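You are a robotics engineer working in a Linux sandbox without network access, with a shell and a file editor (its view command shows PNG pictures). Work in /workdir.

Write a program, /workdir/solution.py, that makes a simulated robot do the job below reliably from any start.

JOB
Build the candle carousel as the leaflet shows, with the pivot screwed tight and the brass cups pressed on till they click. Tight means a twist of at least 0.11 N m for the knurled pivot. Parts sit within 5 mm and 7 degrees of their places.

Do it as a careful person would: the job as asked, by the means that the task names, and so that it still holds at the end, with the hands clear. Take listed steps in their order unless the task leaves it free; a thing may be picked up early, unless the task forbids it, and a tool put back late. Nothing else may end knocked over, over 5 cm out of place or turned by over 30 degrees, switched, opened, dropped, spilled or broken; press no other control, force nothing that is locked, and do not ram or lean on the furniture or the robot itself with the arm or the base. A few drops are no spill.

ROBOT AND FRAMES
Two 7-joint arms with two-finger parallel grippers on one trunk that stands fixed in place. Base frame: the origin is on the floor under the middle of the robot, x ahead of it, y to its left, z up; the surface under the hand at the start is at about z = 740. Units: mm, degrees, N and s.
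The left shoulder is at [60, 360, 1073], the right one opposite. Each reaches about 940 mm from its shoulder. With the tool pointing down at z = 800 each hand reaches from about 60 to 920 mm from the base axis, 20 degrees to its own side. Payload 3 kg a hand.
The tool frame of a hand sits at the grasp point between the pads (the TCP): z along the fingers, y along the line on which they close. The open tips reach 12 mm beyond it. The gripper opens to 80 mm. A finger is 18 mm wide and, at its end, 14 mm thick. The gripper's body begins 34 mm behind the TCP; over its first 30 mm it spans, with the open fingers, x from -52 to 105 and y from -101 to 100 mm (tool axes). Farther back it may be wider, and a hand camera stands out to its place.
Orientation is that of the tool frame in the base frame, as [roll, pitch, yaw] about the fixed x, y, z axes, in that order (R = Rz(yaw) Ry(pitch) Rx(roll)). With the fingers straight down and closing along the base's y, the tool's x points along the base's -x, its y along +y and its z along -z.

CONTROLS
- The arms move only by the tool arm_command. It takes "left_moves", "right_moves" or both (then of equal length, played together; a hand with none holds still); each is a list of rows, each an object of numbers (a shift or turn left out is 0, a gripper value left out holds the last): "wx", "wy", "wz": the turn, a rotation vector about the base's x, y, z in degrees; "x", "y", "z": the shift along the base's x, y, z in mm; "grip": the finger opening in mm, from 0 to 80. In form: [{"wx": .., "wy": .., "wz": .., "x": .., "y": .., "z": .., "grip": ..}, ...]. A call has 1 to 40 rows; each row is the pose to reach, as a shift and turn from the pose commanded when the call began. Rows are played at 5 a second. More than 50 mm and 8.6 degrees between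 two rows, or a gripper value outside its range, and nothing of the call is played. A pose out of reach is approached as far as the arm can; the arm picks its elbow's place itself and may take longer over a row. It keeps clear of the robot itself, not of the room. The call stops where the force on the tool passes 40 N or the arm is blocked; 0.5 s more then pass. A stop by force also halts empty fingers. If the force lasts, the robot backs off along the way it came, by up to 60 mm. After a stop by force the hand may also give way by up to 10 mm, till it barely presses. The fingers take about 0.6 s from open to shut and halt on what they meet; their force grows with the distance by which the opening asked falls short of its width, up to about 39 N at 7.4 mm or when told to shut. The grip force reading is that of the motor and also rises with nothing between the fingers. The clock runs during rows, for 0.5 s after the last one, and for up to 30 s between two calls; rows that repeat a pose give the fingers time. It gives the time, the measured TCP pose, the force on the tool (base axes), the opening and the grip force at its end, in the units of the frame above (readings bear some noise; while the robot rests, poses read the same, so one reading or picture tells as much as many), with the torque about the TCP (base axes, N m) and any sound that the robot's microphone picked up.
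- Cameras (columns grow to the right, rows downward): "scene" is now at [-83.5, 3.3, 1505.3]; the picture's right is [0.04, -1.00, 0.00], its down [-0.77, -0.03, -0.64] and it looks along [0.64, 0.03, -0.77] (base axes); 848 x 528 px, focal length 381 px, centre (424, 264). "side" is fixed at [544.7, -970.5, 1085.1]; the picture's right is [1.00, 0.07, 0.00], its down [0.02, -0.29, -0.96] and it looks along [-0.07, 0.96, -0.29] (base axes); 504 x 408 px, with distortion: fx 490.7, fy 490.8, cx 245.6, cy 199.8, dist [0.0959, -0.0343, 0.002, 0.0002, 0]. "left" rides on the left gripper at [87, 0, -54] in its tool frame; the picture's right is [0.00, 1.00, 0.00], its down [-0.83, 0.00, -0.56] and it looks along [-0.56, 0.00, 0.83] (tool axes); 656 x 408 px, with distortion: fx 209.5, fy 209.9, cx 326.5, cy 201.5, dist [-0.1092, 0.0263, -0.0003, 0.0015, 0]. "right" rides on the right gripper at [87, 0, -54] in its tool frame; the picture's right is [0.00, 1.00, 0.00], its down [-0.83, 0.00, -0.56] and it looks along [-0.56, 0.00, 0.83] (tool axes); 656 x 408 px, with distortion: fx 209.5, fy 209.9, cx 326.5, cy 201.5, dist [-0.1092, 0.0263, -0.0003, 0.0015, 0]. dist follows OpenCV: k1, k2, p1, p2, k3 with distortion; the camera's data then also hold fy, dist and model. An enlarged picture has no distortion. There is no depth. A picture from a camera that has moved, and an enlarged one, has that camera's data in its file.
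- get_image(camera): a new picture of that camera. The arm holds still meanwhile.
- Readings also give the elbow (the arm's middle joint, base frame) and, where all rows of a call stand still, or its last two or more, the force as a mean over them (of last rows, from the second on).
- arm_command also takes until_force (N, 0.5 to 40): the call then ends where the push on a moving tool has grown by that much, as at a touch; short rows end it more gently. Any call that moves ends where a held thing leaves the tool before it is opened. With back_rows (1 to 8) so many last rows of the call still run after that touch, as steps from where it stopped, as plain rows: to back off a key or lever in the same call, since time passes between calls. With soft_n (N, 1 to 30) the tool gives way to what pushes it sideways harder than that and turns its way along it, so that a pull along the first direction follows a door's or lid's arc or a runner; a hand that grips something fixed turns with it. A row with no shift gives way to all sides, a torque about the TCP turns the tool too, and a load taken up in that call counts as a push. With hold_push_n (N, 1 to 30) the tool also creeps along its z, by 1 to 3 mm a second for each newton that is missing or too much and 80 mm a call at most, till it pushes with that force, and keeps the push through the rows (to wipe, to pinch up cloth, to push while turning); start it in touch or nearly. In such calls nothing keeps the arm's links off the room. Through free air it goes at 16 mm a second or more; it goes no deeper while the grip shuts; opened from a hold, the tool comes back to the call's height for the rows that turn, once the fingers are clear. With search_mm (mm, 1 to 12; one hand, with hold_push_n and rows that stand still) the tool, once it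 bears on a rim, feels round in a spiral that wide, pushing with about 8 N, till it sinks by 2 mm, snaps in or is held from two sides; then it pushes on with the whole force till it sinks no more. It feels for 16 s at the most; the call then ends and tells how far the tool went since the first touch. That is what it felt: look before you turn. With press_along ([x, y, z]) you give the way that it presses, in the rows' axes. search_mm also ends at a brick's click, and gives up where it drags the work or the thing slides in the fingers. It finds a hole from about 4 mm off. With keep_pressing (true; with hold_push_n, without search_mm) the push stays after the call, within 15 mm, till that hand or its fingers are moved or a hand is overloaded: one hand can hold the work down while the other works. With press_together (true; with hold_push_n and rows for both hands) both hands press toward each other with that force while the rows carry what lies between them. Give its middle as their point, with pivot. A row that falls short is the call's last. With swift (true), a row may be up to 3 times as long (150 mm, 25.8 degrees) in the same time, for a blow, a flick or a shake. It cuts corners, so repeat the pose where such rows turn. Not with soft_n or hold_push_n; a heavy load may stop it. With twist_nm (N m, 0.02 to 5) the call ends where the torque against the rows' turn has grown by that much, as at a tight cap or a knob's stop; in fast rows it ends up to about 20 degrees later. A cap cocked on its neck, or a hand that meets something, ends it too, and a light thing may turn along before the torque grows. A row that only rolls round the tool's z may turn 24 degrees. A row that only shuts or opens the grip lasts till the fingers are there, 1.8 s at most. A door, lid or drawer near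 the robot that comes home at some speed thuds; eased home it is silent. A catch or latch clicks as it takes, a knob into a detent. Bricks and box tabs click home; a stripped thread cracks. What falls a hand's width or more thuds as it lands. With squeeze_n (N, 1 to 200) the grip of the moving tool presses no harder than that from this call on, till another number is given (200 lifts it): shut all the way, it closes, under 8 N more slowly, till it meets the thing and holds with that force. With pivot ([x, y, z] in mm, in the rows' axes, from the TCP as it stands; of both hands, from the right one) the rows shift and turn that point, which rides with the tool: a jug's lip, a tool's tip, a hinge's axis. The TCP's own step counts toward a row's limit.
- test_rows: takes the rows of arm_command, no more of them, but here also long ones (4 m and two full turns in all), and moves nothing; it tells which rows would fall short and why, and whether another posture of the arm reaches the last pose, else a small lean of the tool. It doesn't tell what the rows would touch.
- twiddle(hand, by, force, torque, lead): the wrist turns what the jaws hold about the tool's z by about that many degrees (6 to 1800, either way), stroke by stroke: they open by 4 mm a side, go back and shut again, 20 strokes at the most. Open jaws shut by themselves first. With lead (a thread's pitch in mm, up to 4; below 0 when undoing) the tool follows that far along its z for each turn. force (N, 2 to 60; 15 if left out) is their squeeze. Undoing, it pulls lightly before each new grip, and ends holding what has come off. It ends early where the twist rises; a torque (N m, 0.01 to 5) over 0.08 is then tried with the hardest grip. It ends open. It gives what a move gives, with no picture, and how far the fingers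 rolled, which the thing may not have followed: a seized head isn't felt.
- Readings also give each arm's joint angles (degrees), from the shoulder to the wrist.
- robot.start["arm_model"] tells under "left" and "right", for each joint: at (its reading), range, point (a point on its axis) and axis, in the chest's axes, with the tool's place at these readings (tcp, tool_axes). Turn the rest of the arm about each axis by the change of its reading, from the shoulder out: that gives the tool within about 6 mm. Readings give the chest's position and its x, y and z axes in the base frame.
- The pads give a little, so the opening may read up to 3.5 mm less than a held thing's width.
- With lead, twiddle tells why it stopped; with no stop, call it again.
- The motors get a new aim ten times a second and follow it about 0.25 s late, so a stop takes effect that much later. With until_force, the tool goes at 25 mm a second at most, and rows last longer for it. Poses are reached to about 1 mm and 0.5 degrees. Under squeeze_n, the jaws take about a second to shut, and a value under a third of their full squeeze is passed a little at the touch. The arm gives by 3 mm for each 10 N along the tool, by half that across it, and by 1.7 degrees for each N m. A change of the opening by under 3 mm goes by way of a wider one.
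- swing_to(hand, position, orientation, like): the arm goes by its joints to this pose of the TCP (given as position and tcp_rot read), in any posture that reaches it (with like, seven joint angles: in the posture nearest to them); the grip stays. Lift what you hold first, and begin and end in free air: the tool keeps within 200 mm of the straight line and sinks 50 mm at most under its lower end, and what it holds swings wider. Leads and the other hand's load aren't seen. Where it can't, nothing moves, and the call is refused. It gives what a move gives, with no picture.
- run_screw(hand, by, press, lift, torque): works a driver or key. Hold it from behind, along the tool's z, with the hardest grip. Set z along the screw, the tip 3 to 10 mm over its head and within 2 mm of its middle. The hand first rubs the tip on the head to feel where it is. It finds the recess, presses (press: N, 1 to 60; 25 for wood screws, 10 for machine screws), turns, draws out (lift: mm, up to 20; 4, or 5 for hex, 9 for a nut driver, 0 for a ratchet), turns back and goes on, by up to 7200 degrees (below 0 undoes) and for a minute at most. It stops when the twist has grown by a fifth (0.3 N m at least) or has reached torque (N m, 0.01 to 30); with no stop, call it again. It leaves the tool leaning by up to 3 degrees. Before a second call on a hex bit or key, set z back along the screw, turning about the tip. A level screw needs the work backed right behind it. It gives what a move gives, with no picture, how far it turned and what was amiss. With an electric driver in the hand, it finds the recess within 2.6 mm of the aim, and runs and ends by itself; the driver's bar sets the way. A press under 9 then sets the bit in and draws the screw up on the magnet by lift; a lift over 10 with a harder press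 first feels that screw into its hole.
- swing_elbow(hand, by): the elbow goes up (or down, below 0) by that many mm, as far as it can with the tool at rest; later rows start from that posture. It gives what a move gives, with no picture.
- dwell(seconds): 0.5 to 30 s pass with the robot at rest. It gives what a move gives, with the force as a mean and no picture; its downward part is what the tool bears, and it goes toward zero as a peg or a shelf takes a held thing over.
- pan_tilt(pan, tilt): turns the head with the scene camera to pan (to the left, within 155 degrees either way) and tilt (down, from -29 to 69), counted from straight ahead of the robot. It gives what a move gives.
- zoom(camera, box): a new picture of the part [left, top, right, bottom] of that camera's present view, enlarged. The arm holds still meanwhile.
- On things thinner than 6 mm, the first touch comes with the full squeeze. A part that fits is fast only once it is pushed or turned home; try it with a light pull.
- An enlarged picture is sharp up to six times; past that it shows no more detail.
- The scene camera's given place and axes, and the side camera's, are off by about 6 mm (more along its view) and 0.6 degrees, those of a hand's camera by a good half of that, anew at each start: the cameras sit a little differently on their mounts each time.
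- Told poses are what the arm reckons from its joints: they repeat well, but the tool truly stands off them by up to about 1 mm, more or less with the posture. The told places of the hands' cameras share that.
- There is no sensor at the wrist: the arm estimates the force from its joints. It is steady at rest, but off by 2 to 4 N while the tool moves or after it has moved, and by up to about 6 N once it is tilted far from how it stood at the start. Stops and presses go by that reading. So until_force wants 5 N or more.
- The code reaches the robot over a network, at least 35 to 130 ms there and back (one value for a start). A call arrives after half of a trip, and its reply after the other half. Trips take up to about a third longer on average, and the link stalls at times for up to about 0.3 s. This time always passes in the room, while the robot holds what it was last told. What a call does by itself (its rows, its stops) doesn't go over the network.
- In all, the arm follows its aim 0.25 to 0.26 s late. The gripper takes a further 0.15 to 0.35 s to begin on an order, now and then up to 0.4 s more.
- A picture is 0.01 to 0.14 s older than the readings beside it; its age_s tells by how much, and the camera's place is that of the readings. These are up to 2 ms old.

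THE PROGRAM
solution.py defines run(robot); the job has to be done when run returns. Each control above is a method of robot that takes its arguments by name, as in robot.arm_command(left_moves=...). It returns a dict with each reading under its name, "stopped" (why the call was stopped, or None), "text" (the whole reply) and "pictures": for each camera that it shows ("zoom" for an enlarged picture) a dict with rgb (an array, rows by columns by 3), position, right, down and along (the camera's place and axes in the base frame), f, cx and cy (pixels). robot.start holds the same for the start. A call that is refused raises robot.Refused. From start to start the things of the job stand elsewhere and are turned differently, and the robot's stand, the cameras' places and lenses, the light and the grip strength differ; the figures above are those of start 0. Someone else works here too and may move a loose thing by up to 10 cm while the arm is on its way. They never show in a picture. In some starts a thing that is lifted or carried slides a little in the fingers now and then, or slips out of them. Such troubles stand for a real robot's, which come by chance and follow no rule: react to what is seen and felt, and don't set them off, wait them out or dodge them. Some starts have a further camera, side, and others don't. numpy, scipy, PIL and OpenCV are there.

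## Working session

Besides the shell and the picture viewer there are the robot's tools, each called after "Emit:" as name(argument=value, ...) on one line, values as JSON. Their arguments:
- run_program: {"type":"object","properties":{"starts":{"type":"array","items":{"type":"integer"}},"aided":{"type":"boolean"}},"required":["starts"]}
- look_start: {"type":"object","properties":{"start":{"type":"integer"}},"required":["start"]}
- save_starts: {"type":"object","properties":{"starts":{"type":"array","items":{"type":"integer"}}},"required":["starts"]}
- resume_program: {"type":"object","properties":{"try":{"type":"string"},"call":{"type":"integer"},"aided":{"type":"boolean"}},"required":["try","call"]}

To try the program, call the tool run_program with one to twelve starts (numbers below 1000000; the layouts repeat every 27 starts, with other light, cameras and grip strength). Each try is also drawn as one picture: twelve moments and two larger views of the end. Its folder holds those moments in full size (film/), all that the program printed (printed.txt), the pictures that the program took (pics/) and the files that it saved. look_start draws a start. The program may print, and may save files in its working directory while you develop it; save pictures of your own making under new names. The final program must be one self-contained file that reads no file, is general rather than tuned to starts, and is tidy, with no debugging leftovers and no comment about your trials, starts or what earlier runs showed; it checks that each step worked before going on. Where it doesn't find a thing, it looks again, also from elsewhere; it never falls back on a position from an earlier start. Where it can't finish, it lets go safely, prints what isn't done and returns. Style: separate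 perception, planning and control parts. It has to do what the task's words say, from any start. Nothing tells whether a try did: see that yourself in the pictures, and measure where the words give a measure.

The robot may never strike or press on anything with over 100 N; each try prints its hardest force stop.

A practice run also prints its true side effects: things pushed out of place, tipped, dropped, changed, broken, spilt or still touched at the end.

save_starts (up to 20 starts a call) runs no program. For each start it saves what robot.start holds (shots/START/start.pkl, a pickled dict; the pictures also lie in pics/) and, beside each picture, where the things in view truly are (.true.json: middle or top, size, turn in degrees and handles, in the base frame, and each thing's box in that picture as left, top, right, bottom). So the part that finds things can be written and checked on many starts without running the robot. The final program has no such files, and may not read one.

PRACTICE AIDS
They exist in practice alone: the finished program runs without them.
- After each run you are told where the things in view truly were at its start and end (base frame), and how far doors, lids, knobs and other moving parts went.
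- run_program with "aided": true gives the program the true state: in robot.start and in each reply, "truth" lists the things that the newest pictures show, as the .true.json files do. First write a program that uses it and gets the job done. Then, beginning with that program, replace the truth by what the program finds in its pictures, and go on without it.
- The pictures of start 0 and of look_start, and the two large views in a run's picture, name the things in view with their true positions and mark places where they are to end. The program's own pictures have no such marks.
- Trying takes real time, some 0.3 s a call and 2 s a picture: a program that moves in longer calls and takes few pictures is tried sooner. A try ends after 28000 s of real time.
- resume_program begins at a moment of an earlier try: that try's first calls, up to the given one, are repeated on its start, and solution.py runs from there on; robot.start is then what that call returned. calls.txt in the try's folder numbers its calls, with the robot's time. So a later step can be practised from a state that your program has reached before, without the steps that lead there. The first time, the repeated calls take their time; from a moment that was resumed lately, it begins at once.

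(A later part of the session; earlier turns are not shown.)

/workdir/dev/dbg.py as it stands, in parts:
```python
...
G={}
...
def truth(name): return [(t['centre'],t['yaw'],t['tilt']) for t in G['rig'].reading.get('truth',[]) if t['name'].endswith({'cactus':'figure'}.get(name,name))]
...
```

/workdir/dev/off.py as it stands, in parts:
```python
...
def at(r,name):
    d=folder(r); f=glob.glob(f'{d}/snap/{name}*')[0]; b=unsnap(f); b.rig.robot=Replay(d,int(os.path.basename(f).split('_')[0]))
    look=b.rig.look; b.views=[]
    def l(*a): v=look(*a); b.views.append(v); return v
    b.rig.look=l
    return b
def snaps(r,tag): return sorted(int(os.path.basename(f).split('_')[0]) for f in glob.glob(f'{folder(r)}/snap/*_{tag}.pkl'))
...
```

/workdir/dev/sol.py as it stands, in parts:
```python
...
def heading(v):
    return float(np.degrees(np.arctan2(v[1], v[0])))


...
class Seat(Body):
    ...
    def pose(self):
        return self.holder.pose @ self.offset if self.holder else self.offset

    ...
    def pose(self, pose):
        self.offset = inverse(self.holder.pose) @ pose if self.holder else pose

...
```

```bash
cd /workdir/dev; sed -n '411,480p' src/i_job.py; cat src/g_ctrl.py; cat fin.py
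```

```text
    def tighten_pivot(self):
        """Twists the knurled knob in jerks till the base is dragged round on its mat or the knurl forces the pads apart.

        Either takes well over the twist asked for, and shows more surely than the wrist's torque does.
        """
        pivot, base = self.scene.seats_of(PIVOT)[0], self.scene.base
        drags = []
        for _ in range(8):
            arm, angle = self.take_hold(pivot, KNOB_GRASPS, -10 * JERK)
            try:
                arm.grip(0, squeeze_n=200)
                self.eyes.measure_holders(arm, base)
                narrowest = arm.opening
                for _ in range(int(-angle / JERK)):
                    before = base.pose
                    arm.circle(moved(arm.aim, PAD_MIDDLE * Z), -JERK, JERK)
                    self.eyes.measure_holders(arm, base)
                    narrowest = min(narrowest, arm.opening)
                    drags.append(-heading((inverse(before) @ base.pose)[:3, 0]))
                    if drags[-1] > 1.5 or sum(drags[-6:]) > 4 or arm.opening > narrowest + 1.3:
                        self.tight = True
                        print("the pivot is tight")
                        return
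            finally:
                self.let_go(arm, KNOB_GRASPS[0].width + PICK_GAP)
        raise Mishap("the pivot doesn't get tight")

    def offer_hole(self, parts):
        """Turns the turntable on by a hole if that brings a free one within better reach."""
        turntable = self.scene.seats_of(TURNTABLE)[0]
        left = self.planner.best_spin(parts)[1]
        while left:
            arm, angle = self.take_hold(turntable, PIN_GRASPS, left)
            start = arm.aim
            try:
                arm.grip(0, squeeze_n=20)
                arm.circle(moved(turntable.pose, 140 * Z), angle, 7)
            finally:
                turntable.offset = turntable.offset @ turn(turn_of(arm.aim @ inverse(start))[2] * Z)
                self.let_go(arm, PIN_GRASPS[0].width + PICK_GAP)
            self.eyes.measure_holders(arm, turntable)
            left -= angle

    # ---- the end

    def withdraw(self):
        """Lays down what a hand still holds and takes both hands clear."""
        for arm in self.arms if self.planner else ():
            with contextlib.suppress(Mishap):
                put = arm.holding and self.planner.unloading(arm)
                if put:
                    self.lay_down(arm, put)
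            with contextlib.suppress(Mishap):
                self.persist(lambda: self.park(arm), 2)


def run(robot):
    builder = Builder(robot)
    try:
        builder.build()
    except Mishap as mishap:
        print(f"giving up: {mishap}")
    builder.withdraw()
    undone = builder.undone()
    print("not done: " + ", ".join(undone) if undone else "the carousel is built")
# ======================================================================================
# Control: the arms and the cameras
# ======================================================================================

SIDES = "left", "right"
ROW_SECONDS = 0.2


class Mishap(Exception):
    """A step didn't go as planned; it may be tried again."""


class Arm:
    """One arm: its readings, the pose that it was last told, its load and its moves."""

    def __init__(self, rig, side):
        self.rig, self.side = rig, side
        reading = rig.reading
        chest = frame(np.array(reading["chest axes"]).T, reading["chest position"])
        self.kinematics = Kinematics(reading["arm_model"][side], chest)
        self.rest = shift(self.kinematics.shoulder + (320, 0, 170)) @ DOWN
        self.outlook = pinch(self.kinematics.shoulder * (1, 0.7, 1) + (570, 0, 70))
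        self.aim = self.pose
        self.stalled = False   # a move has fallen short since the arm was last straightened
        self.load = None   # the part between the fingers, with its pose in the tool frame
        self.load_width = 0.0
        self.load_lay = np.eye(4)   # its pose before the fingers closed on it

    @property
    def pose(self):
        return tool_pose(self.rig.reading, self.side)

    @property
    def opening(self):
        return self.rig.reading[self.side + "_grip_width"]

    @property
    def joints(self):
        return np.array(self.rig.reading[self.side + "_joint angles"])

    @property
    def carried(self):
        """The load where it is in the room."""
        return Body(self.load.shape, self.pose @ self.load.pose)

    @property
    def holding(self):
        return self.load is not None and abs(self.opening - self.load_width) < 4

    @property
    def snug(self):
        """Whether the pads lie flat on the load; else they have caught it by its edges."""
        return self.opening < self.load_width + 0.9

    @property
    def askew(self):
        """Whether the elbow has strayed far from the top, where the planner expects it."""
        usual = self.kinematics.inverse([self.aim])[0]
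        elbows = self.kinematics.forward(np.vstack([usual, self.joints]))[1][:, 3]
        return norm(elbows[0] - elbows[1]) > 75 or abs(self.joints[2]) > 60

    def bodies(self):
        """The hand and the limbs, as they hide things from a camera."""
        spine = self.kinematics.spine(self.joints[None])[0]
        return [Body(hand_shape(round(self.opening)), self.pose)] + [
            Body(LIMB, shift(a) @ turn(swing(Z, b - a))) for a, b in zip(spine, spine[1:])]

    def rows(self, poses, grip):
        rows = []
        for pose in poses:
            values = np.r_[pose[:3, 3] - self.aim[:3, 3], turn_of(pose @ inverse(self.aim))]
            rows.append(dict(zip(("x", "y", "z", "wx", "wy", "wz"), values.round(3).tolist())))
            if grip is not None:
                rows[-1]["grip"] = float(np.clip(grip, 0, 80))
        return {self.side + "_moves": rows}

    def play(self, poses, grip=None, **options):
        """Plays one row for each pose and returns the last reply."""
        for first in range(0, len(poses), 40):
            part = poses[first:first + 40]
            reply = self.rig.call("arm_command", **self.rows(part, grip), **options)
            if reply["stopped"] or "out of reach" in reply["text"]:
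                self.aim, self.stalled = self.pose, "out of reach" in reply["text"]
                raise Mishap(f"the {self.side} arm stopped: {reply['stopped'] or 'out of reach'}")
            self.aim = part[-1]
        return reply

    def glide(self, pose, speed=150, rest=0, **options):
        """Goes straight to a pose at so many mm a second, and stays there for `rest` rows."""
        degrees = min(8.0, 1 + speed / 15)
        return self.play(steps(self.aim, pose, speed * ROW_SECONDS, degrees) + [pose] * rest, **options)

    def settle(self):
        """At rest in free air: counts the next moves from where the tool is, not from where it was sent."""
        self.aim = self.pose

    def straighten(self):
        """Swings the arm into its usual posture at its place of rest."""
        self.rig.call("swing_to", hand=self.side, position=self.rest[:3, 3].tolist(), orientation=[180, 0, 180],
                      like=self.kinematics.inverse([self.rest])[0][0].tolist())
        self.aim, self.stalled = self.pose, False

    def grip(self, opening, **options):
        self.play([self.aim], opening, **options)

    def circle(self, centre, angle, degrees, sink=0.0):
        """Turns the hand about the upright through a point, by so many degrees a row."""
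        shares = np.linspace(0, 1, int(np.ceil(abs(angle) / degrees)) + 1)[1:]
        return self.play([shift(-share * sink * Z) @ turn(share * angle * Z, centre) @ self.aim for share in shares])


class Rig:
    """The robot with its two arms and its cameras."""

    def __init__(self, robot):
        self.robot = robot
        self.reading = {key: value for key, value in robot.start.items() if key != "pictures"}
        self.arms = {side: Arm(self, side) for side in SIDES}
        self.lenses = {name: robot.start["pictures"][name] for name in ("scene", *SIDES)}
        self.mounts = {side: inverse(arm.pose) @ told_pose(self.lenses[side]) for side, arm in self.arms.items()}
        self.corrections = {name: np.eye(4) for name in self.lenses}
        self.balances = {name: np.ones(3) for name in self.lenses}

    def call(self, name, **arguments):
        try:
            reply = getattr(self.robot, name)(**arguments)
        except self.robot.Refused as refusal:
            raise Mishap(f"{name} was refused: {refusal}") from refusal
        self.reading.update({key: value for key, value in reply.items() if key in self.reading})
        return reply

    def turn_head(self, pan, tilt):
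        self.call("pan_tilt", pan=pan, tilt=tilt)
        self.lenses["scene"] = self.call("get_image", camera="scene")["pictures"]["scene"]

    def camera_pose(self, name):
        told = self.arms[name].pose @ self.mounts[name] if name in SIDES else told_pose(self.lenses[name])
        return told @ self.corrections[name]

    def look(self, name, points):
        """An enlarged view that holds the points, as far as the camera faces them."""
        lens = self.lenses[name]
        q = moved(inverse(self.camera_pose(name)), points)
        q[:, 2] = np.maximum(q[:, 2], 0.45 * norm(q[:, :2], axis=1))
        matrix = np.array([[lens["f"], 0, lens["cx"]], [0, lens.get("fy", lens["f"]), lens["cy"]], [0, 0, 1]])
        distortion = np.array(lens.get("dist", np.zeros(5)), float)
        pixels = cv2.projectPoints(q, np.zeros(3), np.zeros(3), matrix, distortion)[0][:, 0]
        size = np.array(lens["rgb"].shape[1::-1])
        low, high = np.clip(pixels.min(0), 0, size), np.clip(pixels.max(0), 0, size)
        half = np.minimum(np.maximum((high - low) / 2 + 7, size / 12), size / 2)
        middle = np.clip((low + high) / 2, half, size - half)
        reply = self.call("zoom", camera=name, box=np.r_[middle - half, middle + half].round(1).tolist())
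        picture = reply["pictures"]["zoom"]
        screens = self.arms[name].bodies()[:1] if name in SIDES else sum((arm.bodies() for arm in self.arms.values()), [])
        if name in SIDES:
            screens[0].shape = Shape("fingers and palm", screens[0].shape.solids[:1 - len(HAND_BODY)])
        return View(picture, Standpoint(self.camera_pose(name)), self.balances[name], screens)
from off import *
for d in sorted(sum((glob.glob(f'/workdir/runs/{r}_*') for r in sys.argv[1:]),[])):
    fs=sorted(glob.glob(d+'/snap/*.pkl'),key=lambda f:int(os.path.basename(f).split('_')[0])); T={}
    for f in fs[-16:]:
        b=unsnap(f)
        for t in b.rig.reading.get('truth',[]): T[t['name'][-4:],*np.round(np.array(t['centre'])/20)]=t['tilt']
    m={}
    for k,v in T.items(): m[k[0]]=max(m.get(k[0],0),v)
    print(d[14:],'base',np.array(gap(b.scene.origin,b.scene.base.pose)),{k:v for k,v in m.items() if v},end='; ')
```

```bash
cd /workdir/dev; cat src/h_eyes.py; for l in 610 629 864 922 950 984 1154 1155 1272 1350 1373 1453 1480 1486 1509 1690 1962 2337; do sed -n "${l}p" sol.py; done
```

```text
# ======================================================================================
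# Perception at work: which pictures to take, and what to learn from them
# ======================================================================================

class Eyes:
    """Keeps the scene up to date. It moves the head, but never an arm."""
    CELL = 250

    def __init__(self, rig):
        self.rig = rig
        self.scene = Scene(self.find_base())

    def find_base(self, others=()):
        """The base's pose from the scene camera, which looks to other sides if need be."""
        rig = self.rig
        for direction in (None, (0, 48), (25, 45), (-25, 45), (0, 62)):
            if direction:
                rig.turn_head(*direction)
            view = rig.look("scene", np.array(list(itertools.product((300, 1000), (-560, 560), [TABLE_LEVEL]))))
            base = Body(BASE, spot_base(view))
            rig.balances["scene"] = rig.balances["scene"] * colour_balance(view, base.pose[:3, 3])
            views = [rig.look("scene", base.centre + 1.2 * (base.points - base.centre))]
            for reach in (14, 5):
                fit([base], views, reach, [doubt(12, (0.7, 0.7, 0.01))], others)
            if agreement(base, views, others)[0] > 0.5:
                match_turn(base, 90, views, others, 0)
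                return base.pose
            rig.balances["scene"] = np.ones(3)
        raise Mishap("the base isn't to be seen")

    def calibrate_hand(self, arm):
        """Finds where a hand's camera truly sits, from its own fingers and the level base below them."""
        rig, side, base = self.rig, arm.side, self.scene.base
        wide = rig.look(side, base.centre + 1.4 * (base.points - base.centre))
        gains = colour_balance(wide, base.pose[:3, 3])
        rig.balances[side], wide.rgb = rig.balances[side] * gains, wide.rgb * gains
        close = [rig.look(side, moved(arm.pose, list(itertools.product((-20, 20), ys, (-36, 20)))))
                 for ys in ((-75, 75), (-75, -30), (30, 75))]
        told = wide.standpoint.pose
        hand = Body(Shape("fingers", hand_shape(arm.opening).solids[:1 - len(HAND_BODY)]),
                    told @ inverse(rig.mounts[side] @ rig.corrections[side]))
        standpoint, fixed = Standpoint(told, (5, 0.4)), doubt(0.01, 0.001)
        for view in (wide, *close):
            view.standpoint, view.screens = standpoint, []
        tries = []
        for offset in [(0, 0, 0), *itertools.product((-3.5, 3.5), (-3.5, 3.5), (-6, 6))]:
            standpoint.pose = told @ shift(offset)
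            fit([hand], close[:1], 5, [fixed])
            tries.append((agreement(hand, close[:1])[0], standpoint.pose))
        standpoint.pose, standpoint.slack = max(tries, key=lambda entry: entry[0])[1], (0.01, 0.001)
        base.pose = levelled(base.pose, TABLE_LEVEL + TRAY_HEIGHT + BASE_HEIGHT)
        for reach in (20, 6):
            fit([base], [wide], reach, [doubt((15, 15, 3), 0.01)], [hand])
        match_turn(base, 90, [wide], [hand])
        standpoint.slack = 3, 0.5
        fit([hand, base], [wide, *close], 1.5, [fixed, doubt((5, 5, 2), (0.01, 0.01, 2))])
        rig.corrections[side] = rig.corrections[side] @ inverse(told) @ standpoint.pose
        if min(agreement(hand, close)[0], agreement(base, [wide], [hand])[0]) < 0.5:
            raise Mishap(f"the {side} camera doesn't show the fingers and the base clearly")

    def calibrate_head(self):
        """Lays the scene out round the base as the hands saw it, and makes the scene camera agree."""
        rig = self.rig
        self.scene.lay_out(self.scene.base.pose)
        base, tray = (Body(body.shape, body.pose) for body in (self.scene.base, self.scene.tray))
        views = [rig.look("scene", base.centre + 1.3 * (base.points - base.centre)), rig.look("scene", tray.points)]
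        told = views[0].standpoint.pose
        views[0].standpoint = views[1].standpoint = standpoint = Standpoint(told, (8, 0.6))
        fit([base], views[:1], 25, [doubt(0.01, 0.001)])
        fit([base, tray], views, 5, [doubt(0.01, 0.001), doubt(0.5, 0.02)])
        rig.corrections["scene"] = rig.corrections["scene"] @ inverse(told) @ standpoint.pose

    def find_leaflet(self):
        scene = self.scene
        view = self.rig.look("scene", moved(scene.origin, list(itertools.product((100, 420), (-540, 540), (-27, 220)))))
        scene.leaflet.pose = spot_leaflet(view, scene.origin)
        fit([scene.leaflet], [view], 8, [doubt((8, 8, 0.1), (0.05, 0.05, 3))])

    def cells(self):
        """Points on the tray's level that stand for the whole working area, the nearest to the base first."""
        places = itertools.product((-115, 135), np.arange(-2, 3) * self.CELL, [-BASE_HEIGHT])
        return moved(self.scene.origin, sorted(places, key=norm))

    def survey(self):
        """Takes stock with the scene camera: a close look at each known part and at each blob on the table.

        Returns the places of the blobs that are left unexplained.
        """
        scene = self.scene
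        for part in list(scene.loose):
            self.inspect("scene", part.centre, 20)
        view = self.rig.look("scene", moved(scene.origin, list(itertools.product((-260, 300), (-650, 650), (-27, 60)))))
        finder = Finder(scene, view, scene.origin[:3, 3] - BASE_HEIGHT * Z, 700)
        for colour, blob in finder.blobs():
            self.inspect("scene", finder.place_of(blob), 60, 150 if colour == TURNTABLE.colour else 70)
        wanted = {kind.colour for kind in KINDS if scene.missing(kind) > 0}
        return [finder.place_of(blob) for colour, blob in finder.blobs() if colour in wanted]

    def inspect(self, camera, centre, radius, height=70):
        """Brings the loose parts within a radius of a point up to date."""
        centre = np.r_[centre[:2], self.scene.origin[2, 3] - BASE_HEIGHT]
        known = [part.points for part in self.scene.loose if norm((part.centre - centre)[:2]) < radius]
        view = self.rig.look(camera, np.vstack([centre + ring(radius + 50, 0), centre + ring(radius, height), *known]))
        Finder(self.scene, view, centre, radius).run()
        self.scene.seat_strays()
        if camera in SIDES and self.scene.rack.clearance(centre[None], np.zeros(1), 60) < 60:
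            self.measure_rack([view])

    def measure_rack(self, views):
        rack = Body(RACK, self.scene.origin)
        others = [thing for thing in self.scene.things() if thing is not self.scene.rack]
        fit([rack], views, 4, [doubt((2, 1.5, 0.3), (0.01, 0.01, 0.3))], others)
        if agreement(rack, views, others)[0] > 0.6:
            self.scene.rack.pose = rack.pose

    def study(self, camera, part):
        """Measures a loose part closely. It can't lie below the ground; one that is about upright stands flat."""
        views, others = [self.rig.look(camera, part.points)], self.scene.things()
        fit([part], views, 2, [doubt(3, 8)], others)
        if part.shape in (HUB, TURNTABLE):
            match_turn(part, part.shape.repeat, views, others)
            fit([part], views, 1, [doubt(2, 3)], others)
        ray = unit(part.centre - views[0].eye)
        part.pose = shift(ray / max(-ray[2], 0.6) * np.clip(self.scene.height(part), -3, 0)) @ part.pose
        if part.shape is not VANE and angle_between(part.pose[:3, 2], Z) < 5:
            flat = Body(part.shape, levelled(part.pose, part.pose[2, 3]))
            floating = self.scene.height(flat)
            flat.pose = shift(-floating * (abs(floating) < 2.5) * Z) @ flat.pose
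            others.remove(part)
            fit([flat], views, 2, [doubt((3, 3, 0.5), (0.1, 0.1, 2))], others)
            if agreement(flat, views, others, 0.3)[0] > agreement(part, views, others, 0.3)[0] - 0.08:
                part.pose = flat.pose

    def measure_holders(self, arm, seat):
        """Measures the base and what turns on it, up to and with `seat`, from this arm's camera."""
        chain = [seat]
        while chain[0].holder:
            chain.insert(0, chain[0].holder)
        things = self.scene.things() + ([arm.carried] if arm.load else [])
        for link in chain:
            others = [thing for thing in things if thing not in (link, *link.fixtures())]
            if not link.holder:
                self.measure_base([self.rig.look(arm.side, link.assembly().points)], others)
            elif link.shape.repeat != ROUND:
                disc_only = moved(link.pose, link.shape.solids[0].points * (1.25, 1.25, 1.5))
                self.measure_seated(link, [self.rig.look(arm.side, disc_only)], others)

    def measure_base(self, views, others):
        """Measures the base where it was, else close by, else where the scene camera finds it."""
        base, before = self.scene.base.assembly(), self.scene.base.pose
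        for reach in (3, 12, None):
            pose = before if reach else self.find_base([other for other in others if not isinstance(other, Seat)])
            base.pose = levelled(shift(pose[:3, 3] - before[:3, 3]) @ before, before[2, 3])
            fit([base], views, reach or 8, [doubt((8, 8, 1.5), (0.15, 0.15, 2))], others)
            if agreement(base, views, others)[0] > 0.55:
                if agreement(Body(base.shape.off_axis(), base.pose), views, others)[0] < 0.5:
                    match_turn(base, 90, views, others, 8)
                    fit([base], views, 2, [doubt(1, (0.15, 0.15, 2))], others)
                self.scene.base.pose = base.pose
                return
        raise Mishap("the base isn't where it was")

    @staticmethod
    def measure_seated(seat, views, others):
        """Measures the turntable or the hub, which have a little play and may have turned."""
        seat.offset = seat.place @ turn(heading((inverse(seat.place) @ seat.offset)[:3, 0]) * Z)
        body = seat.assembly()
        fit([body], views, 2, [doubt((0.4, 0.4, 0.25), (0.3, 0.3, 0.01))], others)
        match_turn(body, seat.shape.repeat, views, others, 8)
        fit([body], views, 1.5, [doubt((0.3, 0.3, 0.15), (0.2, 0.2, 2))], others)
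        misses = {}
        for yaw in sorted(wrap(np.arange(0, 360, seat.shape.repeat)), key=abs):
            seat.pose = body.pose @ turn(yaw * Z)
            misses[yaw] = sum(absent(part, views[0], [*others, seat, *seat.fixtures()]) for part in seat.fixtures())
            if not misses[yaw]:
                break
        seat.pose = body.pose @ turn(min(misses, key=misses.get) * Z)

    def measure_load(self, arm):
        """Measures how the part lies in the hand, and returns whether it was seen.

        The pads keep it in their middle, but it may have slid or turned.
        """
        load, tool = arm.load, arm.pose
        kind, expected = load.shape, tool @ load.pose
        views = [self.rig.look(arm.side, moved(expected, kind.centre + 1.15 * (kind.points - kind.centre)))]
        pads = tool @ shift(PAD_MIDDLE * Z)
        across, roll = (0.005, 0.2) if arm.snug else (1, 10)
        if kind is CUP:   # its rim touches each pad in one point only
            roll = max(roll, 2)

        def tried(change, reach, twist=roll):
            body = Body(kind, tool @ change @ load.pose)
            lever = pads[:3, 3] - body.pose[:3, 3]
            fit([body], views, reach, [doubt((reach, across, reach), (twist, 2 * reach, twist), tool[:3, :3], lever)])
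            pose = nearest_likeness(body, expected) if kind.repeat == ROUND else body.pose
            distance, angle = gap(pads, pose @ inverse(expected) @ pads)
            surprise = distance / 60 + min(angle, 50) / 250 + gap(pose, tool @ arm.load_lay)[1] / 1500
            return agreement(body, views, (), 0.35)[0] - surprise, pose
        tries = [tried(np.eye(4), reach) for reach in (1, 3)]
        pitches = [turn(pitch * Y, PAD_MIDDLE * Z) for pitch in (0, -14, 14, -30, 30)]
        if max(score for score, _ in tries) < 0.8:
            tries += [tried(pitch @ shift(z * Z), 5) for pitch in pitches for z in (0, 5)]
            tries += [tried(shift(x * X), 5) for x in (-6, 6)]
        if max(score for score, _ in tries) < 0.6:
            rolls = [load.pose @ turn(angle * X, VANE_AXIS) @ inverse(load.pose)
                     for angle in ((0, -90, -50, -30, 30, 50, 90) if kind is VANE else (0,))]
            tries += [tried(pitch @ rolled, 10, max(roll, 2)) for pitch in pitches[:3] for rolled in rolls]
        score, pose = max(tries, key=lambda entry: entry[0])
        if score > 0.42:
            load.pose = inverse(tool) @ pose
        return score > 0.42

    def take_stock_of(self, camera, holder):
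        """Counts the parts as built in that turn out to be on a holder's free seats."""
        for seat in holder.riders:
            seat.filled = seat.filled or seat.shape not in (CUP, PIVOT) and self.confirm(camera, seat)

    def confirm(self, camera, seat):
        """Whether a part is seen to sit on a seat."""
        part, others = Body(seat.shape, seat.pose), [other for other in self.scene.things() if other is not seat]
        views = [self.rig.look(camera, part.points)]
        fit([part], views, 3, [doubt(1, 3)], others)
        return agreement(part, views, others)[0] > 0.45 and seat.matches(part)


def levelled(pose, z):
    return shift((*pose[:2, 3], z)) @ turn(heading(pose[:3, 0]) * Z)
    return Edges(points[seen], pixels[seen], normals[seen], np.array(stuffs)[line][seen], spacing / view.scale(body.centre))
    clear = (peak >= before) * (peak >= after) * peak ** 2 / (peak ** 2 + 30) * (0.15 + 0.85 * inner) * (1 - 0.65 * outer)
    shares, lengths = np.array([agreement(Body(shape, body.pose @ turn(yaw * Z)), views, others, 1.0) for yaw in yaws]).T
        return norm((body.centre - self.centre)[:2]) < self.radius and self.view.contains(self.view.pixels(body.points)).all()
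            hidden = self.view.depth(self.view.hiding(part, scene.things()), pixels) < self.view.local(part.centre)[2] - 20
                count, labels = cv2.connectedComponents(cv2.morphologyEx(blobs, cv2.MORPH_OPEN, disc(strips * self.scale)))
            slope = np.concatenate([np.radians(np.cross(axes, tool[:, None, :3, 3] - points)), 4 * axes], 2) * ease[:, None]
            change = ease * (slope @ np.linalg.solve(slope.transpose(0, 2, 1) @ slope + 0.02 * np.eye(6), error[..., None]))[..., 0]
        return self.scene.obstacles(but) + [Body(PILLAR, shift(other.kinematics.shoulder)), Body(hand_shape(80), other.rest)]
                    cost = burden + (roll / 25) ** 2 + 3 * (abs(roll) > 22) + (skew / 25) ** 2 + 1.5 * (room != PICK_GAP)
        covering = [other.clearance(path, np.zeros(len(path)), 1) < 0.5 for other in self.scene.loose if other is not part]
                goals[lying(spot, yaw, pitch, roll, drop)] = dislike + min(self.onward.get(key, np.inf), 15 + abs(settled) / 5)
                        for (start, dislike), angles, strain in zip(starts, joints.reshape(-1, 6, 7), strains.reshape(-1, 6))
            cost += self.crowding(arm, [*(arc @ start), backed(start)], angles, grasps[0].width + PUT_GAP, obstacles[arm])
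            room = min(self.clearances(arm, across, joints, max(opening, arm.opening), obstacles, 25, arm.load), default=25)
        screens = self.arms[name].bodies()[:1] if name in SIDES else sum((arm.bodies() for arm in self.arms.values()), [])
        return [f"{count} x {name}" for name, count in counts.items() if count] + ["tightening the pivot"] * (not self.tight)
        """Twists the knurled knob in jerks till the base is dragged round on its mat or the knurl forces the pads apart.
```

```bash
cd /workdir/dev; cat t15.py; ls /workdir/runs | tail -30; python t15.py /workdir/runs/031_* 2>&1 | tail -60
```

```text
from off import *
for run in sys.argv[1:] or ['020_start0','022_start11','022_start5','022_start15','022_start22']:
    o=[]; n0=snaps(run,'confirm')[1]
    for n in snaps(run,'holders'):
        if n<n0: continue
        b=at(run,f'{n}_holders'); G['rig']=b.rig; t=truth('pivot'); arm=b.eyes.args[0]; r=b.rig.reading
        o.append(f"{t and t[0][1]}/{heading(b.scene.base.pose[:3,0]):.1f}")
        if b.tight: break
        last=(arm.side,tp(arm.pose),arm.opening,r[arm.side+'_gripper_force'],r[arm.side+'_ft_force'],(arm.pose[:3,3]-arm.aim[:3,3]))
    print(run,*(o if len(o)<20 else o[:16]+o[16::8]+o[-2:]),'\n   ',*last)
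028_start16
028_start24
028_start5
029_start0
029_start1
029_start11
029_start15
029_start17
029_start2
029_start20
029_start23
029_start25
029_start3
029_start4
029_start7
030_start17
031_start28
031_start32
031_start33
031_start35
031_start36
031_start37
031_start41
031_start45
031_start46
031_start48
031_start49
031_start53
032_start32
033_start32
Traceback (most recent call last):
  File "/workdir/dev/t15.py", line 3, in <module>
    o=[]; n0=snaps(run,'confirm')[1]
             ~~~~~^^^^^^^^^^^^^^^
  File "/workdir/dev/off.py", line 21, in snaps
    def snaps(r,tag): return sorted(int(os.path.basename(f).split('_')[0]) for f in glob.glob(f'{folder(r)}/snap/*_{tag}.pkl'))
                                                                                                 ~~~~~~^^^
  File "/workdir/dev/off.py", line 5, in folder
    def folder(r): return glob.glob(f'/workdir/runs/{r}' if '_' in str(r) else f'/workdir/runs/{int(r):03d}_*')[0]
                          ~~~~~~~~~~~~~~~~~~~~~~~~~~~~~~~~~~~~~~~~~~~~~~~~~~~~~~~~~~~~~~~~~~~~~~~~~~~~~~~~~~~~~^^^
IndexError: list index out of range
```

```bash
cd /workdir/dev; python t15.py $(cd /workdir/runs; ls -d 031_*) 2>&1 | tail -60; ls /workdir/runs/031_start28; grep -n "def truth" -A8 off.py
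```

```text
031_start28 -59.0/-0.5 -59.0/-0.7 -60.0/-0.6 -67.0/-0.4 -74.0/-0.5 -81.0/-0.3 -85.0/-0.5 -85.0/-4.1 
    right [681.  41. 783.] lean38 yaw160 23.7 29.7 [1.3, 2.3, -2.2] [-0.   0.5 -0.1]
031_start32 -57.0/-0.0 -55.0/0.6 -61.0/0.1 -67.0/0.4 -74.0/0.6 -79.0/0.3 -80.0/-0.3 -80.0/-1.6 -80.0/-1.7 
    left [631.  39. 783.] lean38 yaw-117 25.2 29.4 [-0.8, -1.0, 0.9] [-0.5 -0.3 -0.2]
031_start33 -36.0/-0.0 -36.0/-0.5 -43.0/-0.2 -50.0/-0.2 -57.0/-0.2 -60.0/-0.4 -60.0/-3.4 
    left [631.  89. 784.] lean38 yaw-88 24.0 36.9 [-0.8, 0.4, -0.9] [0.1 0.3 0.1]
031_start35 138.0/-0.4 138.0/-0.2 131.0/-0.2 124.0/-0.3 117.0/-0.2 114.0/-0.6 114.0/-2.2 
    right [679.  41. 782.] lean38 yaw168 24.8 43.8 [1.2, 1.5, -1.5] [-0.9  0.4 -0.4]
031_start36 2.0/0.9 2.0/-0.1 -5.0/0.4 -12.0/0.1 -19.0/0.3 -20.0/0.2 -20.0/0.2 -20.0/0.2 -24.0/0.0 -24.0/-4.2 
    left [679. -59. 784.] lean38 yaw177 23.7 39.4 [0.1, -0.3, -0.1] [-0.7 -0.3  0.3]
031_start37 178.0/0.0 178.0/-0.6 171.0/-0.6 164.0/-0.7 157.0/-0.7 153.0/-0.8 153.0/-4.2 
    right [584. -58. 784.] lean38 yaw33 24.3 35.9 [-1.1, 0.5, -1.7] [ 0.9 -1.   0.4]
031_start41 82.0/-2.4 82.0/-2.1 75.0/-2.1 68.0/-2.1 61.0/-1.8 59.0/-2.1 59.0/-2.2 59.0/-2.6 59.0/-2.6 58.0/-2.6 58.0/-3.0 57.0/-3.3 57.0/-4.5 
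    right [ 632. -112.  784.] lean38 yaw-70 25.1 28.2 [2.9, -0.7, -0.3] [-0.3 -0.5  0.1]
031_start45 -44.0/-4.2 -44.0/-4.1 -51.0/-4.3 -57.0/-4.4 -64.0/-4.3 -65.0/-4.7 -65.0/-4.5 -65.0/-4.6 -67.0/-4.5 -67.0/-6.4 
    left [630. -10. 784.] lean38 yaw-138 23.9 32.2 [1.2, -1.1, -0.3] [-1.1  0.2 -0.3]
031_start46 100.0/-0.7 100.0/-0.4 93.0/-0.2 86.0/-0.1 79.0/-0.4 77.0/-0.3 77.0/-0.5 77.0/-0.6 77.0/-0.4 73.0/-0.5 73.0/-4.0 
    left [630.  40. 784.] lean38 yaw-130 23.4 44.1 [-2.5, 0.5, 0.4] [ 0.2 -0.3  0.1]
031_start48 58.0/0.2 57.0/0.3 49.0/0.1 42.0/0.0 35.0/-0.2 34.0/-0.3 33.0/-0.6 33.0/-0.7 
    right [730.  41. 784.] lean38 yaw175 25.3 23.0 [-0.2, -1.0, 0.3] [-0.   0.   0.1]
031_start49 115.0/1.2 115.0/0.4 108.0/0.0 101.0/-0.0 94.0/-0.2 93.0/-0.1 93.0/-0.3 93.0/-0.3 93.0/-0.3 90.0/-0.4 89.0/-4.0 
    right [729.  41. 783.] lean38 yaw155 23.8 36.5 [4.0, -0.1, -0.2] [-0.2 -1.   0.2]
031_start53 -11.0/0.0 -11.0/-0.3 -17.0/-0.6 -22.0/-0.9 -22.0/-0.7 -22.0/-0.7 -28.0/-0.8 -33.0/-0.9 -37.0/-1.6 -37.0/-5.9 
    right [631.  -8. 784.] lean38 yaw116 23.8 33.0 [-0.2, 1.0, 2.2] [-0.8  0.1  0.1]
calls.txt
film
film.png
log.txt
pics
printed.txt
snap
solution.py
```

```bash
cd /workdir/dev; cat > t16.py <<'E'
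from off import *
for run in sys.argv[1:]:
    o=[]; n0=snaps(run,'confirm')[1]
    for n in snaps(run,'holders'):
        if n<n0: continue
        b=at(run,f'{n}_holders'); G['rig']=b.rig; t=truth('pivot'); arm=b.eyes.args[0]; r=b.rig.reading
        if b.tight: break
        o.append(f"{t and t[0][1]}/{heading(b.scene.base.pose[:3,0]):.1f}/T{r[arm.side+'_torque'][2]:.2f}/w{arm.opening:.1f}/F{r[arm.side+'_gripper_force']:.0f}")
    print(run,*o)
    print([t for t in r.get('truth',[]) if 'pivot' in t['name']])
E
python t16.py 031_start48 031_start32 031_start41 031_start28 031_start46 031_start35; cat off.py; cat dbg.py
```

```text
031_start48 58.0/0.2/T-0.01/w37.4/F0 57.0/0.3/T0.21/w24.1/F22 49.0/0.1/T0.22/w23.9/F23 42.0/0.0/T0.30/w23.9/F23 35.0/-0.2/T0.24/w23.9/F23 34.0/-0.3/T0.37/w24.7/F23 33.0/-0.6/T0.24/w25.3/F23
[{'name': 'knurled pivot', 'centre': [732.0, 41.0, 806.0], 'size': [26.0, 26.0, 78.0], 'yaw': 33.0, 'tilt': 0, 'foot_top_z': [767.0, 845.0]}]
031_start32 -57.0/-0.0/T-0.25/w37.6/F0 -55.0/0.6/T-0.33/w23.8/F29 -61.0/0.1/T-0.03/w23.6/F29 -67.0/0.4/T-0.08/w23.6/F29 -74.0/0.6/T-0.07/w23.6/F30 -79.0/0.3/T-0.04/w23.6/F30 -80.0/-0.3/T0.14/w24.5/F29 -80.0/-1.6/T0.23/w25.2/F29
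[{'name': 'knurled pivot', 'centre': [632.0, 41.0, 806.0], 'size': [26.0, 26.0, 78.0], 'yaw': -80.0, 'tilt': 0, 'foot_top_z': [767.0, 845.0]}]
031_start41 82.0/-2.4/T-0.17/w36.6/F0 82.0/-2.1/T-0.14/w25.1/F28 75.0/-2.1/T0.04/w25.1/F28 68.0/-2.1/T0.01/w25.1/F28 61.0/-1.8/T0.10/w25.1/F28 59.0/-2.1/T0.30/w25.4/F28 59.0/-2.2/T0.11/w25.4/F28 59.0/-2.6/T0.03/w25.1/F28 59.0/-2.6/T-0.11/w24.2/F28 58.0/-2.6/T0.35/w23.6/F28 58.0/-3.0/T0.10/w24.5/F28 57.0/-3.3/T0.18/w25.1/F28
[{'name': 'knurled pivot', 'centre': [631.0, -109.0, 806.0], 'size': [26.0, 26.0, 78.0], 'yaw': 57.0, 'tilt': 0, 'foot_top_z': [767.0, 845.0]}]
031_start28 -59.0/-0.5/T-0.03/w37.8/F0 -59.0/-0.7/T-0.17/w24.3/F30 -60.0/-0.6/T-0.17/w23.7/F30 -67.0/-0.4/T-0.01/w23.7/F30 -74.0/-0.5/T-0.05/w23.7/F30 -81.0/-0.3/T-0.10/w23.7/F30 -85.0/-0.5/T0.03/w23.7/F30
[{'name': 'knurled pivot', 'centre': [682.0, 41.0, 806.0], 'size': [26.0, 26.0, 78.0], 'yaw': -85.0, 'tilt': 0, 'foot_top_z': [767.0, 845.0]}]
031_start46 100.0/-0.7/T-0.08/w37.4/F0 100.0/-0.4/T0.14/w25.2/F44 93.0/-0.2/T0.18/w25.2/F44 86.0/-0.1/T0.03/w25.2/F44 79.0/-0.4/T0.24/w25.2/F44 77.0/-0.3/T0.31/w25.2/F44 77.0/-0.5/T0.15/w25.2/F44 77.0/-0.6/T-0.14/w24.4/F44 77.0/-0.4/T0.11/w23.7/F44 73.0/-0.5/T0.43/w23.4/F44
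[{'name': 'knurled pivot', 'centre': [631.0, 41.0, 806.0], 'size': [26.0, 26.0, 78.0], 'yaw': 73.0, 'tilt': 0, 'foot_top_z': [767.0, 845.0]}]
031_start35 138.0/-0.4/T-0.05/w36.7/F0 138.0/-0.2/T-0.14/w24.8/F44 131.0/-0.2/T0.01/w24.5/F44 124.0/-0.3/T0.03/w24.5/F44 117.0/-0.2/T0.13/w24.5/F44 114.0/-0.6/T0.29/w24.8/F44
[{'name': 'knurled pivot', 'centre': [683.0, 41.0, 806.0], 'size': [26.0, 26.0, 78.0], 'yaw': 114.0, 'tilt': 0, 'foot_top_z': [767.0, 845.0]}]
"""offline replay helpers"""
from dbg import *
import dbg, glob
from rect import load, grid
def folder(r): return glob.glob(f'/workdir/runs/{r}' if '_' in str(r) else f'/workdir/runs/{int(r):03d}_*')[0]
def pics(d):
    z=[int(l.split()[0]) for l in open(d+'/calls.txt') if l.split()[3:4]==['zoom']]
    return dict(zip(z[::-1],sorted(glob.glob(d+'/pics/*_zoom.png'),key=lambda f:-int(os.path.basename(f).split('_')[0]))))
class Replay:
    """serves the saved zoom pictures from call n+1 on"""
    class Refused(Exception): pass
    def __init__(s,d,n): s.d,s.n,s.pics=d,n,pics(d)
    def zoom(s,camera,box):
        s.n+=1; return {'pictures':{'zoom':load(s.pics[s.n])},'text':'','stopped':None}
def at(r,name):
    d=folder(r); f=glob.glob(f'{d}/snap/{name}*')[0]; b=unsnap(f); b.rig.robot=Replay(d,int(os.path.basename(f).split('_')[0]))
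    look=b.rig.look; b.views=[]
    def l(*a): v=look(*a); b.views.append(v); return v
    b.rig.look=l
    return b
def snaps(r,tag): return sorted(int(os.path.basename(f).split('_')[0]) for f in glob.glob(f'{folder(r)}/snap/*_{tag}.pkl'))
def survey(r):
    b=at(r,f"{snaps(r,'inspect')[0]}_inspect"); b.eyes.survey(); return b
def crop(view,im,p,mm=60,size=220):
    c=view.pixels(p); h=mm*view.scale(p); M=np.float32([[size/2/h,0,size/2-c[0]*size/2/h],[0,size/2/h,size/2-c[1]*size/2/h]])
    return cv2.warpAffine(im,M,(size,size))
class Mosaic:
    class Refused(Exception): pass
    def __init__(s,d,L): s.big,s.L=cv2.imread(d+'/mosaic.png'),L
    def zoom(s,camera,box):
        L=s.L; l,t,r,b=box; k=min(848/(r-l),528/(b-t)); w,h=round((r-l)*k),round((b-t)*k)
        big=s.big[max(0,int(t*6)-12):int(b*6)+12,max(0,int(l*6)-12):int(r*6)+12]; ox,oy=max(0,int(l*6)-12),max(0,int(t*6)-12)
        if k<5: big=cv2.GaussianBlur(big,(0,0),.6*np.sqrt((6/k)**2-1.2))
        M=np.float32([[6/k,0,6*l+3/k-.5-ox],[0,6/k,6*t+3/k-.5-oy]])
        rgb=cv2.warpAffine(big,M,(w,h),flags=cv2.WARP_INVERSE_MAP|cv2.INTER_CUBIC)
        return {'pictures':{'zoom':{**L,'rgb':rgb,'f':L['f']*k,'cx':(L['cx']-l)*k,'cy':(L['cy']-t)*k}},'text':'','stopped':None}
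def mosaics(): return {int(f.split('start')[1].split('/')[0]):os.path.dirname(f) for f in sorted(glob.glob('/workdir/runs/*/mosaic.png'))}
def from_mosaic(st):
    d=mosaics()[st]; b=unsnap(glob.glob(d+'/snap/*_mosaic.pkl')[0]); b.rig.robot=Mosaic(d,b.rig.lenses['scene'])
    G['rig']=b.rig; b.rig.reading['truth']=pickle.load(open(d+'/truth.pkl','rb'))
    return b
"""development wrapper: logs to log.txt, saves views"""
import os; os.environ['OPENBLAS_NUM_THREADS']='1'
import sys,time,pickle,traceback,shutil
import sol
from sol import *
cv2.setNumThreads(1)
np.set_printoptions(precision=1,suppress=True,linewidth=200)
from PIL import Image
G={}
def log(*a):
    with open('log.txt','a') as f: print(f"{G['rig'].reading['time']:.0f}s #{G['n']} c{time.process_time():.0f}",*a,file=f)
def rpy(T): return Rotation.from_matrix(T[:3,:3]).as_euler('xyz',degrees=True)
def ps(T): return f"{T[:3,3]} t{angle_between(T[:3,2],Z):.1f} y{heading(T[:3,0]):.1f}"
def tp(T): l,y=lean_and_yaw(T); return f"{T[:3,3].round()} lean{norm(l):.0f} yaw{y:.0f}"
def overlay(view,bodies,others=()):
    im=np.clip(view.rgb,0,255).astype(np.uint8)
    for b in bodies:
        if not view.contains(view.pixels(b.points)).any(): continue
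        e=expected_edges(b,view,view.hiding(b,[*bodies,*others]))
        if len(e.points)<2: continue
        lim=max(1,.5*view.scale(b.centre)); measure_edges(e,view,2.5*lim)
        for p,o,w in zip(e.pixels,e.offsets,e.weights):
            q=np.round(p).astype(int); cv2.rectangle(im,tuple(map(int,q)),tuple(map(int,q+[1,0])),(0,255,0) if abs(o)<lim and w>.18 else (0,0,255),-1)
    return im
def wrapm(cls,name,after=None,before=None):
    f=getattr(cls,name); static=isinstance(cls.__dict__[name],staticmethod)
    def g(*a,**k):
        m=before(*a,**k) if before else None
        r=f(*a,**k)
        if after: after(r,m,*a,**k)
        return r
    setattr(cls,name,staticmethod(g) if static else g)
def truth(name): return [(t['centre'],t['yaw'],t['tilt']) for t in G['rig'].reading.get('truth',[]) if t['name'].endswith({'cactus':'figure'}.get(name,name))]
def near(b):
    t=truth(b.shape.name); return min(t,key=lambda t:norm(t[0]-b.centre)) if t else ''
def snap(tag):
    b=G['b']; rig=b.rig; robot,rig.robot=rig.robot,None; L=rig.lenses; rig.lenses={k:{**v,'rgb':np.zeros(v['rgb'].shape[:2]+(0,))} for k,v in L.items()}
    class P(pickle.Pickler):
        def persistent_id(s,o): return o.name.upper() if isinstance(o,Shape) and getattr(sol,o.name.upper(),None) is o else None 
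    os.makedirs('snap',exist_ok=True)
    with open(f"snap/{G['n']}_{tag}.pkl",'wb') as f: P(f).dump(b)
    rig.robot=robot; rig.lenses=L
def unsnap(f):
    class U(pickle.Unpickler):
        def persistent_load(s,p): return getattr(sol,p)
    b=U(open(f,'rb')).load()
    for a in b.arms: a.kinematics.sense=np.sign(a.kinematics.axes[0,2]); a.__dict__.setdefault('stalled',False); a.__dict__.setdefault('load_lay',a.load.pose if a.load else np.eye(4)); k=a.kinematics; k.left=np.cross(Z,k.tool[:3,3]-k.shoulder)
    b.__dict__.setdefault('meant',b.scene.seats[0] if b.__dict__.get('bound_for_seat') else None)
    b.planner and (b.planner.__dict__.setdefault('onward',{}),b.planner.__dict__.setdefault('daring',0),b.planner.__dict__.setdefault('detours',0),b.planner.__dict__.setdefault('resolve',1),b.scene.__dict__.setdefault('rack',b.scene.holders[0]))
    if b.scene and not hasattr(b.scene.base,'riders'):
        for s in [b.scene.base,*b.scene.seats]: s.riders=[r for r in b.scene.seats if r.holder is s]
    return b
def install():
    def call(r,m,rig,name,**a):
        if name=='test_rows': return
        G['n']+=1
        if name in('zoom','get_image'): return
        ex=[l for l in r['text'].split('\n') if l.startswith(('heard','stopped')) or 'reach' in l]
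        h='left' if 'left_moves' in a else 'right'; arm=rig.arms[h]
        if ex: log('  !!',h,ex,arm.pose[:3,3],arm.joints,arm.opening)
        G['trace'].append(f"{arm.pose[2,3]-G['z0']:.1f}/{r[h+'_ft_force'][2]:.0f}"+('*' if ex else ''))
    wrapm(Rig,'call',call)
    def look(r,m,rig,name,p): r.n=G['n']; G['view']=r
    wrapm(Rig,'look',look)
    def mv(r,m,pl,parts,seats,**k): log('plan',parts[0].shape.name,len(parts),r and f"{r.arm.side} cost {r.cost:.1f} pick {tp(r.pick.pose)} {r.pick.cost:.1f} put {tp(r.put.pose)} {r.put.cost:.1f} {'' if isinstance(r.put.body,Seat) else 'ASIDE'}")
    wrapm(Planner,'next_move',mv)
    wrapm(Eyes,'study',lambda r,m,e,c,p:log(' study',p.shape.name,p.centre,rpy(p.pose),f"{agreement(p,[G['view']],e.scene.things())[0]:.2f} moved",np.array(gap(m,p.pose)),near(p)),lambda e,c,p:(snap('study'),p.pose)[1])
    def insp(r,m,e,c,*a):
        new=[f'+{p.shape.name}{p.centre.round()}t{angle_between(p.pose[:3,2],Z):.0f}' for p in e.scene.loose if p not in m]+[f'-{p.shape.name}{p.centre.round()}' for p in m if p not in e.scene.loose]
        if new: log(' inspect',c,*new)
    wrapm(Eyes,'inspect',insp,lambda e,*a:(setattr(e,'args',a),snap('inspect'),list(e.scene.loose))[2])
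    wrapm(Eyes,'survey',lambda r,m,e:log('survey missing',{k.name:e.scene.missing(k) for k in KINDS if e.scene.missing(k)}))
    def ml(r,m,e,arm):
        d=arm.load.pose@inverse(m); log(' load',arm.load.shape.name,f"w{arm.opening} {agreement(Body(arm.load.shape,arm.pose@arm.load.pose),[G['view']],(),.35)[0]:.2f} d",arm.load.pose[:3,3]-m[:3,3],turn_of(d))
    wrapm(Eyes,'measure_load',ml,lambda e,arm:(snap('load'),arm.load.pose)[1])
    def mh(r,m,e,arm,seat):
        s=seat if getattr(seat.shape,'repeat',0) in(60,120) else e.scene.base
        o=e.scene.things()+([Body(arm.load.shape,arm.pose@arm.load.pose)] if arm.load else [])
        log(' holder',s.shape.name,ps(s.pose),'%.2f/%.0f'%agreement(s.assembly(),[G['view']],[x for x in o if x is not s and x not in s.fixtures()]),s.offset[:3,3] if s.holder else '','Tz',G['rig'].reading[arm.side+'_torque'][2],arm.opening)
    wrapm(Eyes,'measure_holders',mh,lambda e,arm,seat:(setattr(e,'args',(arm,seat)),snap('holders')))
    wrapm(Eyes,'confirm',lambda r,m,e,c,seat,*a:log(' confirm',seat.shape.name,r,seat.centre,near(seat)),lambda e,*a:(setattr(e,'args',a),snap('confirm')))
    wrapm(Eyes,'calibrate_hand',lambda r,m,e,arm:log('cal',arm.side,e.rig.corrections[arm.side][:3,3],turn_of(e.rig.corrections[arm.side]),ps(e.scene.base.pose),100*e.rig.balances[arm.side]))
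    wrapm(Eyes,'find_leaflet',lambda r,m,e:log('leaflet',ps(inverse(e.scene.origin)@e.scene.leaflet.pose),'%.2f'%agreement(e.scene.leaflet,[G['view']])[0],'head',e.rig.corrections['scene'][:3,3],turn_of(e.rig.corrections['scene'])),lambda e:snap('leaflet'))
    wrapm(Builder,'lower',lambda r,m,*a:log(' lower',*G['trace'],r),lambda arm,goal,*a:G.update(trace=[],z0=goal[2,3]))
    wrapm(Builder,'travel',lambda r,m,b,arm,goal,*a,**k:max(gap(arm.pose,goal))>2 and k.get('rest',1) and log(' travel off',np.array(gap(arm.pose,goal)),arm.joints))
    for n in('move_part','run_pivot_down','tighten_pivot'): wrapm(Builder,n,None,lambda *a:snap('step'))
    def pr(*a):
        log('>>',*a)
        if 'in place' not in a[0]: print(f"{G['rig'].reading['time']:.0f}",str(a[0])[:150])
    sol.print=pr
    init=Builder.__init__
    def binit(b,robot):
        if G.get('resume'):
            o=unsnap(G['resume']); b.__dict__.update(o.__dict__); b.rig.robot=robot; b.prepare=lambda:None
            b.rig.reading.update({k:v for k,v in robot.start.items() if k in b.rig.reading}); G['n']=int(os.path.basename(G['resume']).split('_')[0])
            del b.prepare; Builder.prepare=lambda b:None
            if G.get('down'): Builder.run_pivot_down=lambda b:None
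            if b.tight: Builder.run_pivot_down=Builder.tighten_pivot=lambda b:None
        else: init(b,robot)
        G.update(b=b,rig=b.rig)
    Builder.__init__=binit
def mosaic(b,k):
    """one sharp picture of the whole table from the scene camera, for offline tests"""
    rig=b.rig; L=rig.lenses['scene']; v=View(L,Standpoint(told_pose(L))); snap('mosaic')
    px=v.pixels(moved(b.scene.origin,list(itertools.product((-270,300),(-600,600),(-27,80))))); lo=np.clip(px.min(0),0,v.size); hi=np.clip(px.max(0),0,v.size)
    big=cv2.resize(L['rgb'],None,fx=6,fy=6,interpolation=cv2.INTER_CUBIC); K=lambda p,s=1:np.array([[p['f']*s,0,p['cx']*s-.5],[0,p['f']*s,p['cy']*s-.5],[0,0,1]])
    for x in np.arange(lo[0],hi[0]-10,150):
        for y in np.arange(lo[1],hi[1]-5,92):
            x,y=min(x,v.size[0]-154),min(y,v.size[1]-96)
            p=rig.robot.zoom(camera='scene',box=[x,y,x+154,y+96])['pictures']['zoom']
            H=K(L,6)@told_pose(L)[:3,:3].T@told_pose(p)[:3,:3]@np.linalg.inv(K(p))
            cv2.warpPerspective(p['rgb'],H,big.shape[1::-1],big,cv2.INTER_CUBIC,cv2.BORDER_TRANSPARENT)
    cv2.imwrite('mosaic.png',big); pickle.dump(rig.robot.start.get('truth'),open('truth.pkl','wb'))
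def go(robot,only_prepare=False,resume=None,until=None,down=True):
    G.update(down=down,n=0,trace=[],z0=0,resume=resume); install(); t=time.time()
    if only_prepare: Builder.build=Builder.prepare; Builder.undone=lambda b:[]; Builder.search=mosaic
    if until:
        fill=Builder.fill
        def f(b,kind):
            if kind.name==until: raise Mishap('until')
            fill(b,kind)
        Builder.fill=f
    try: sol.run(robot)
    except Exception: print(traceback.format_exc()[-200:]); log(traceback.format_exc()[-600:])
    snap('end'); print(f'real {time.time()-t:.0f} cpu {time.process_time():.0f}')
```

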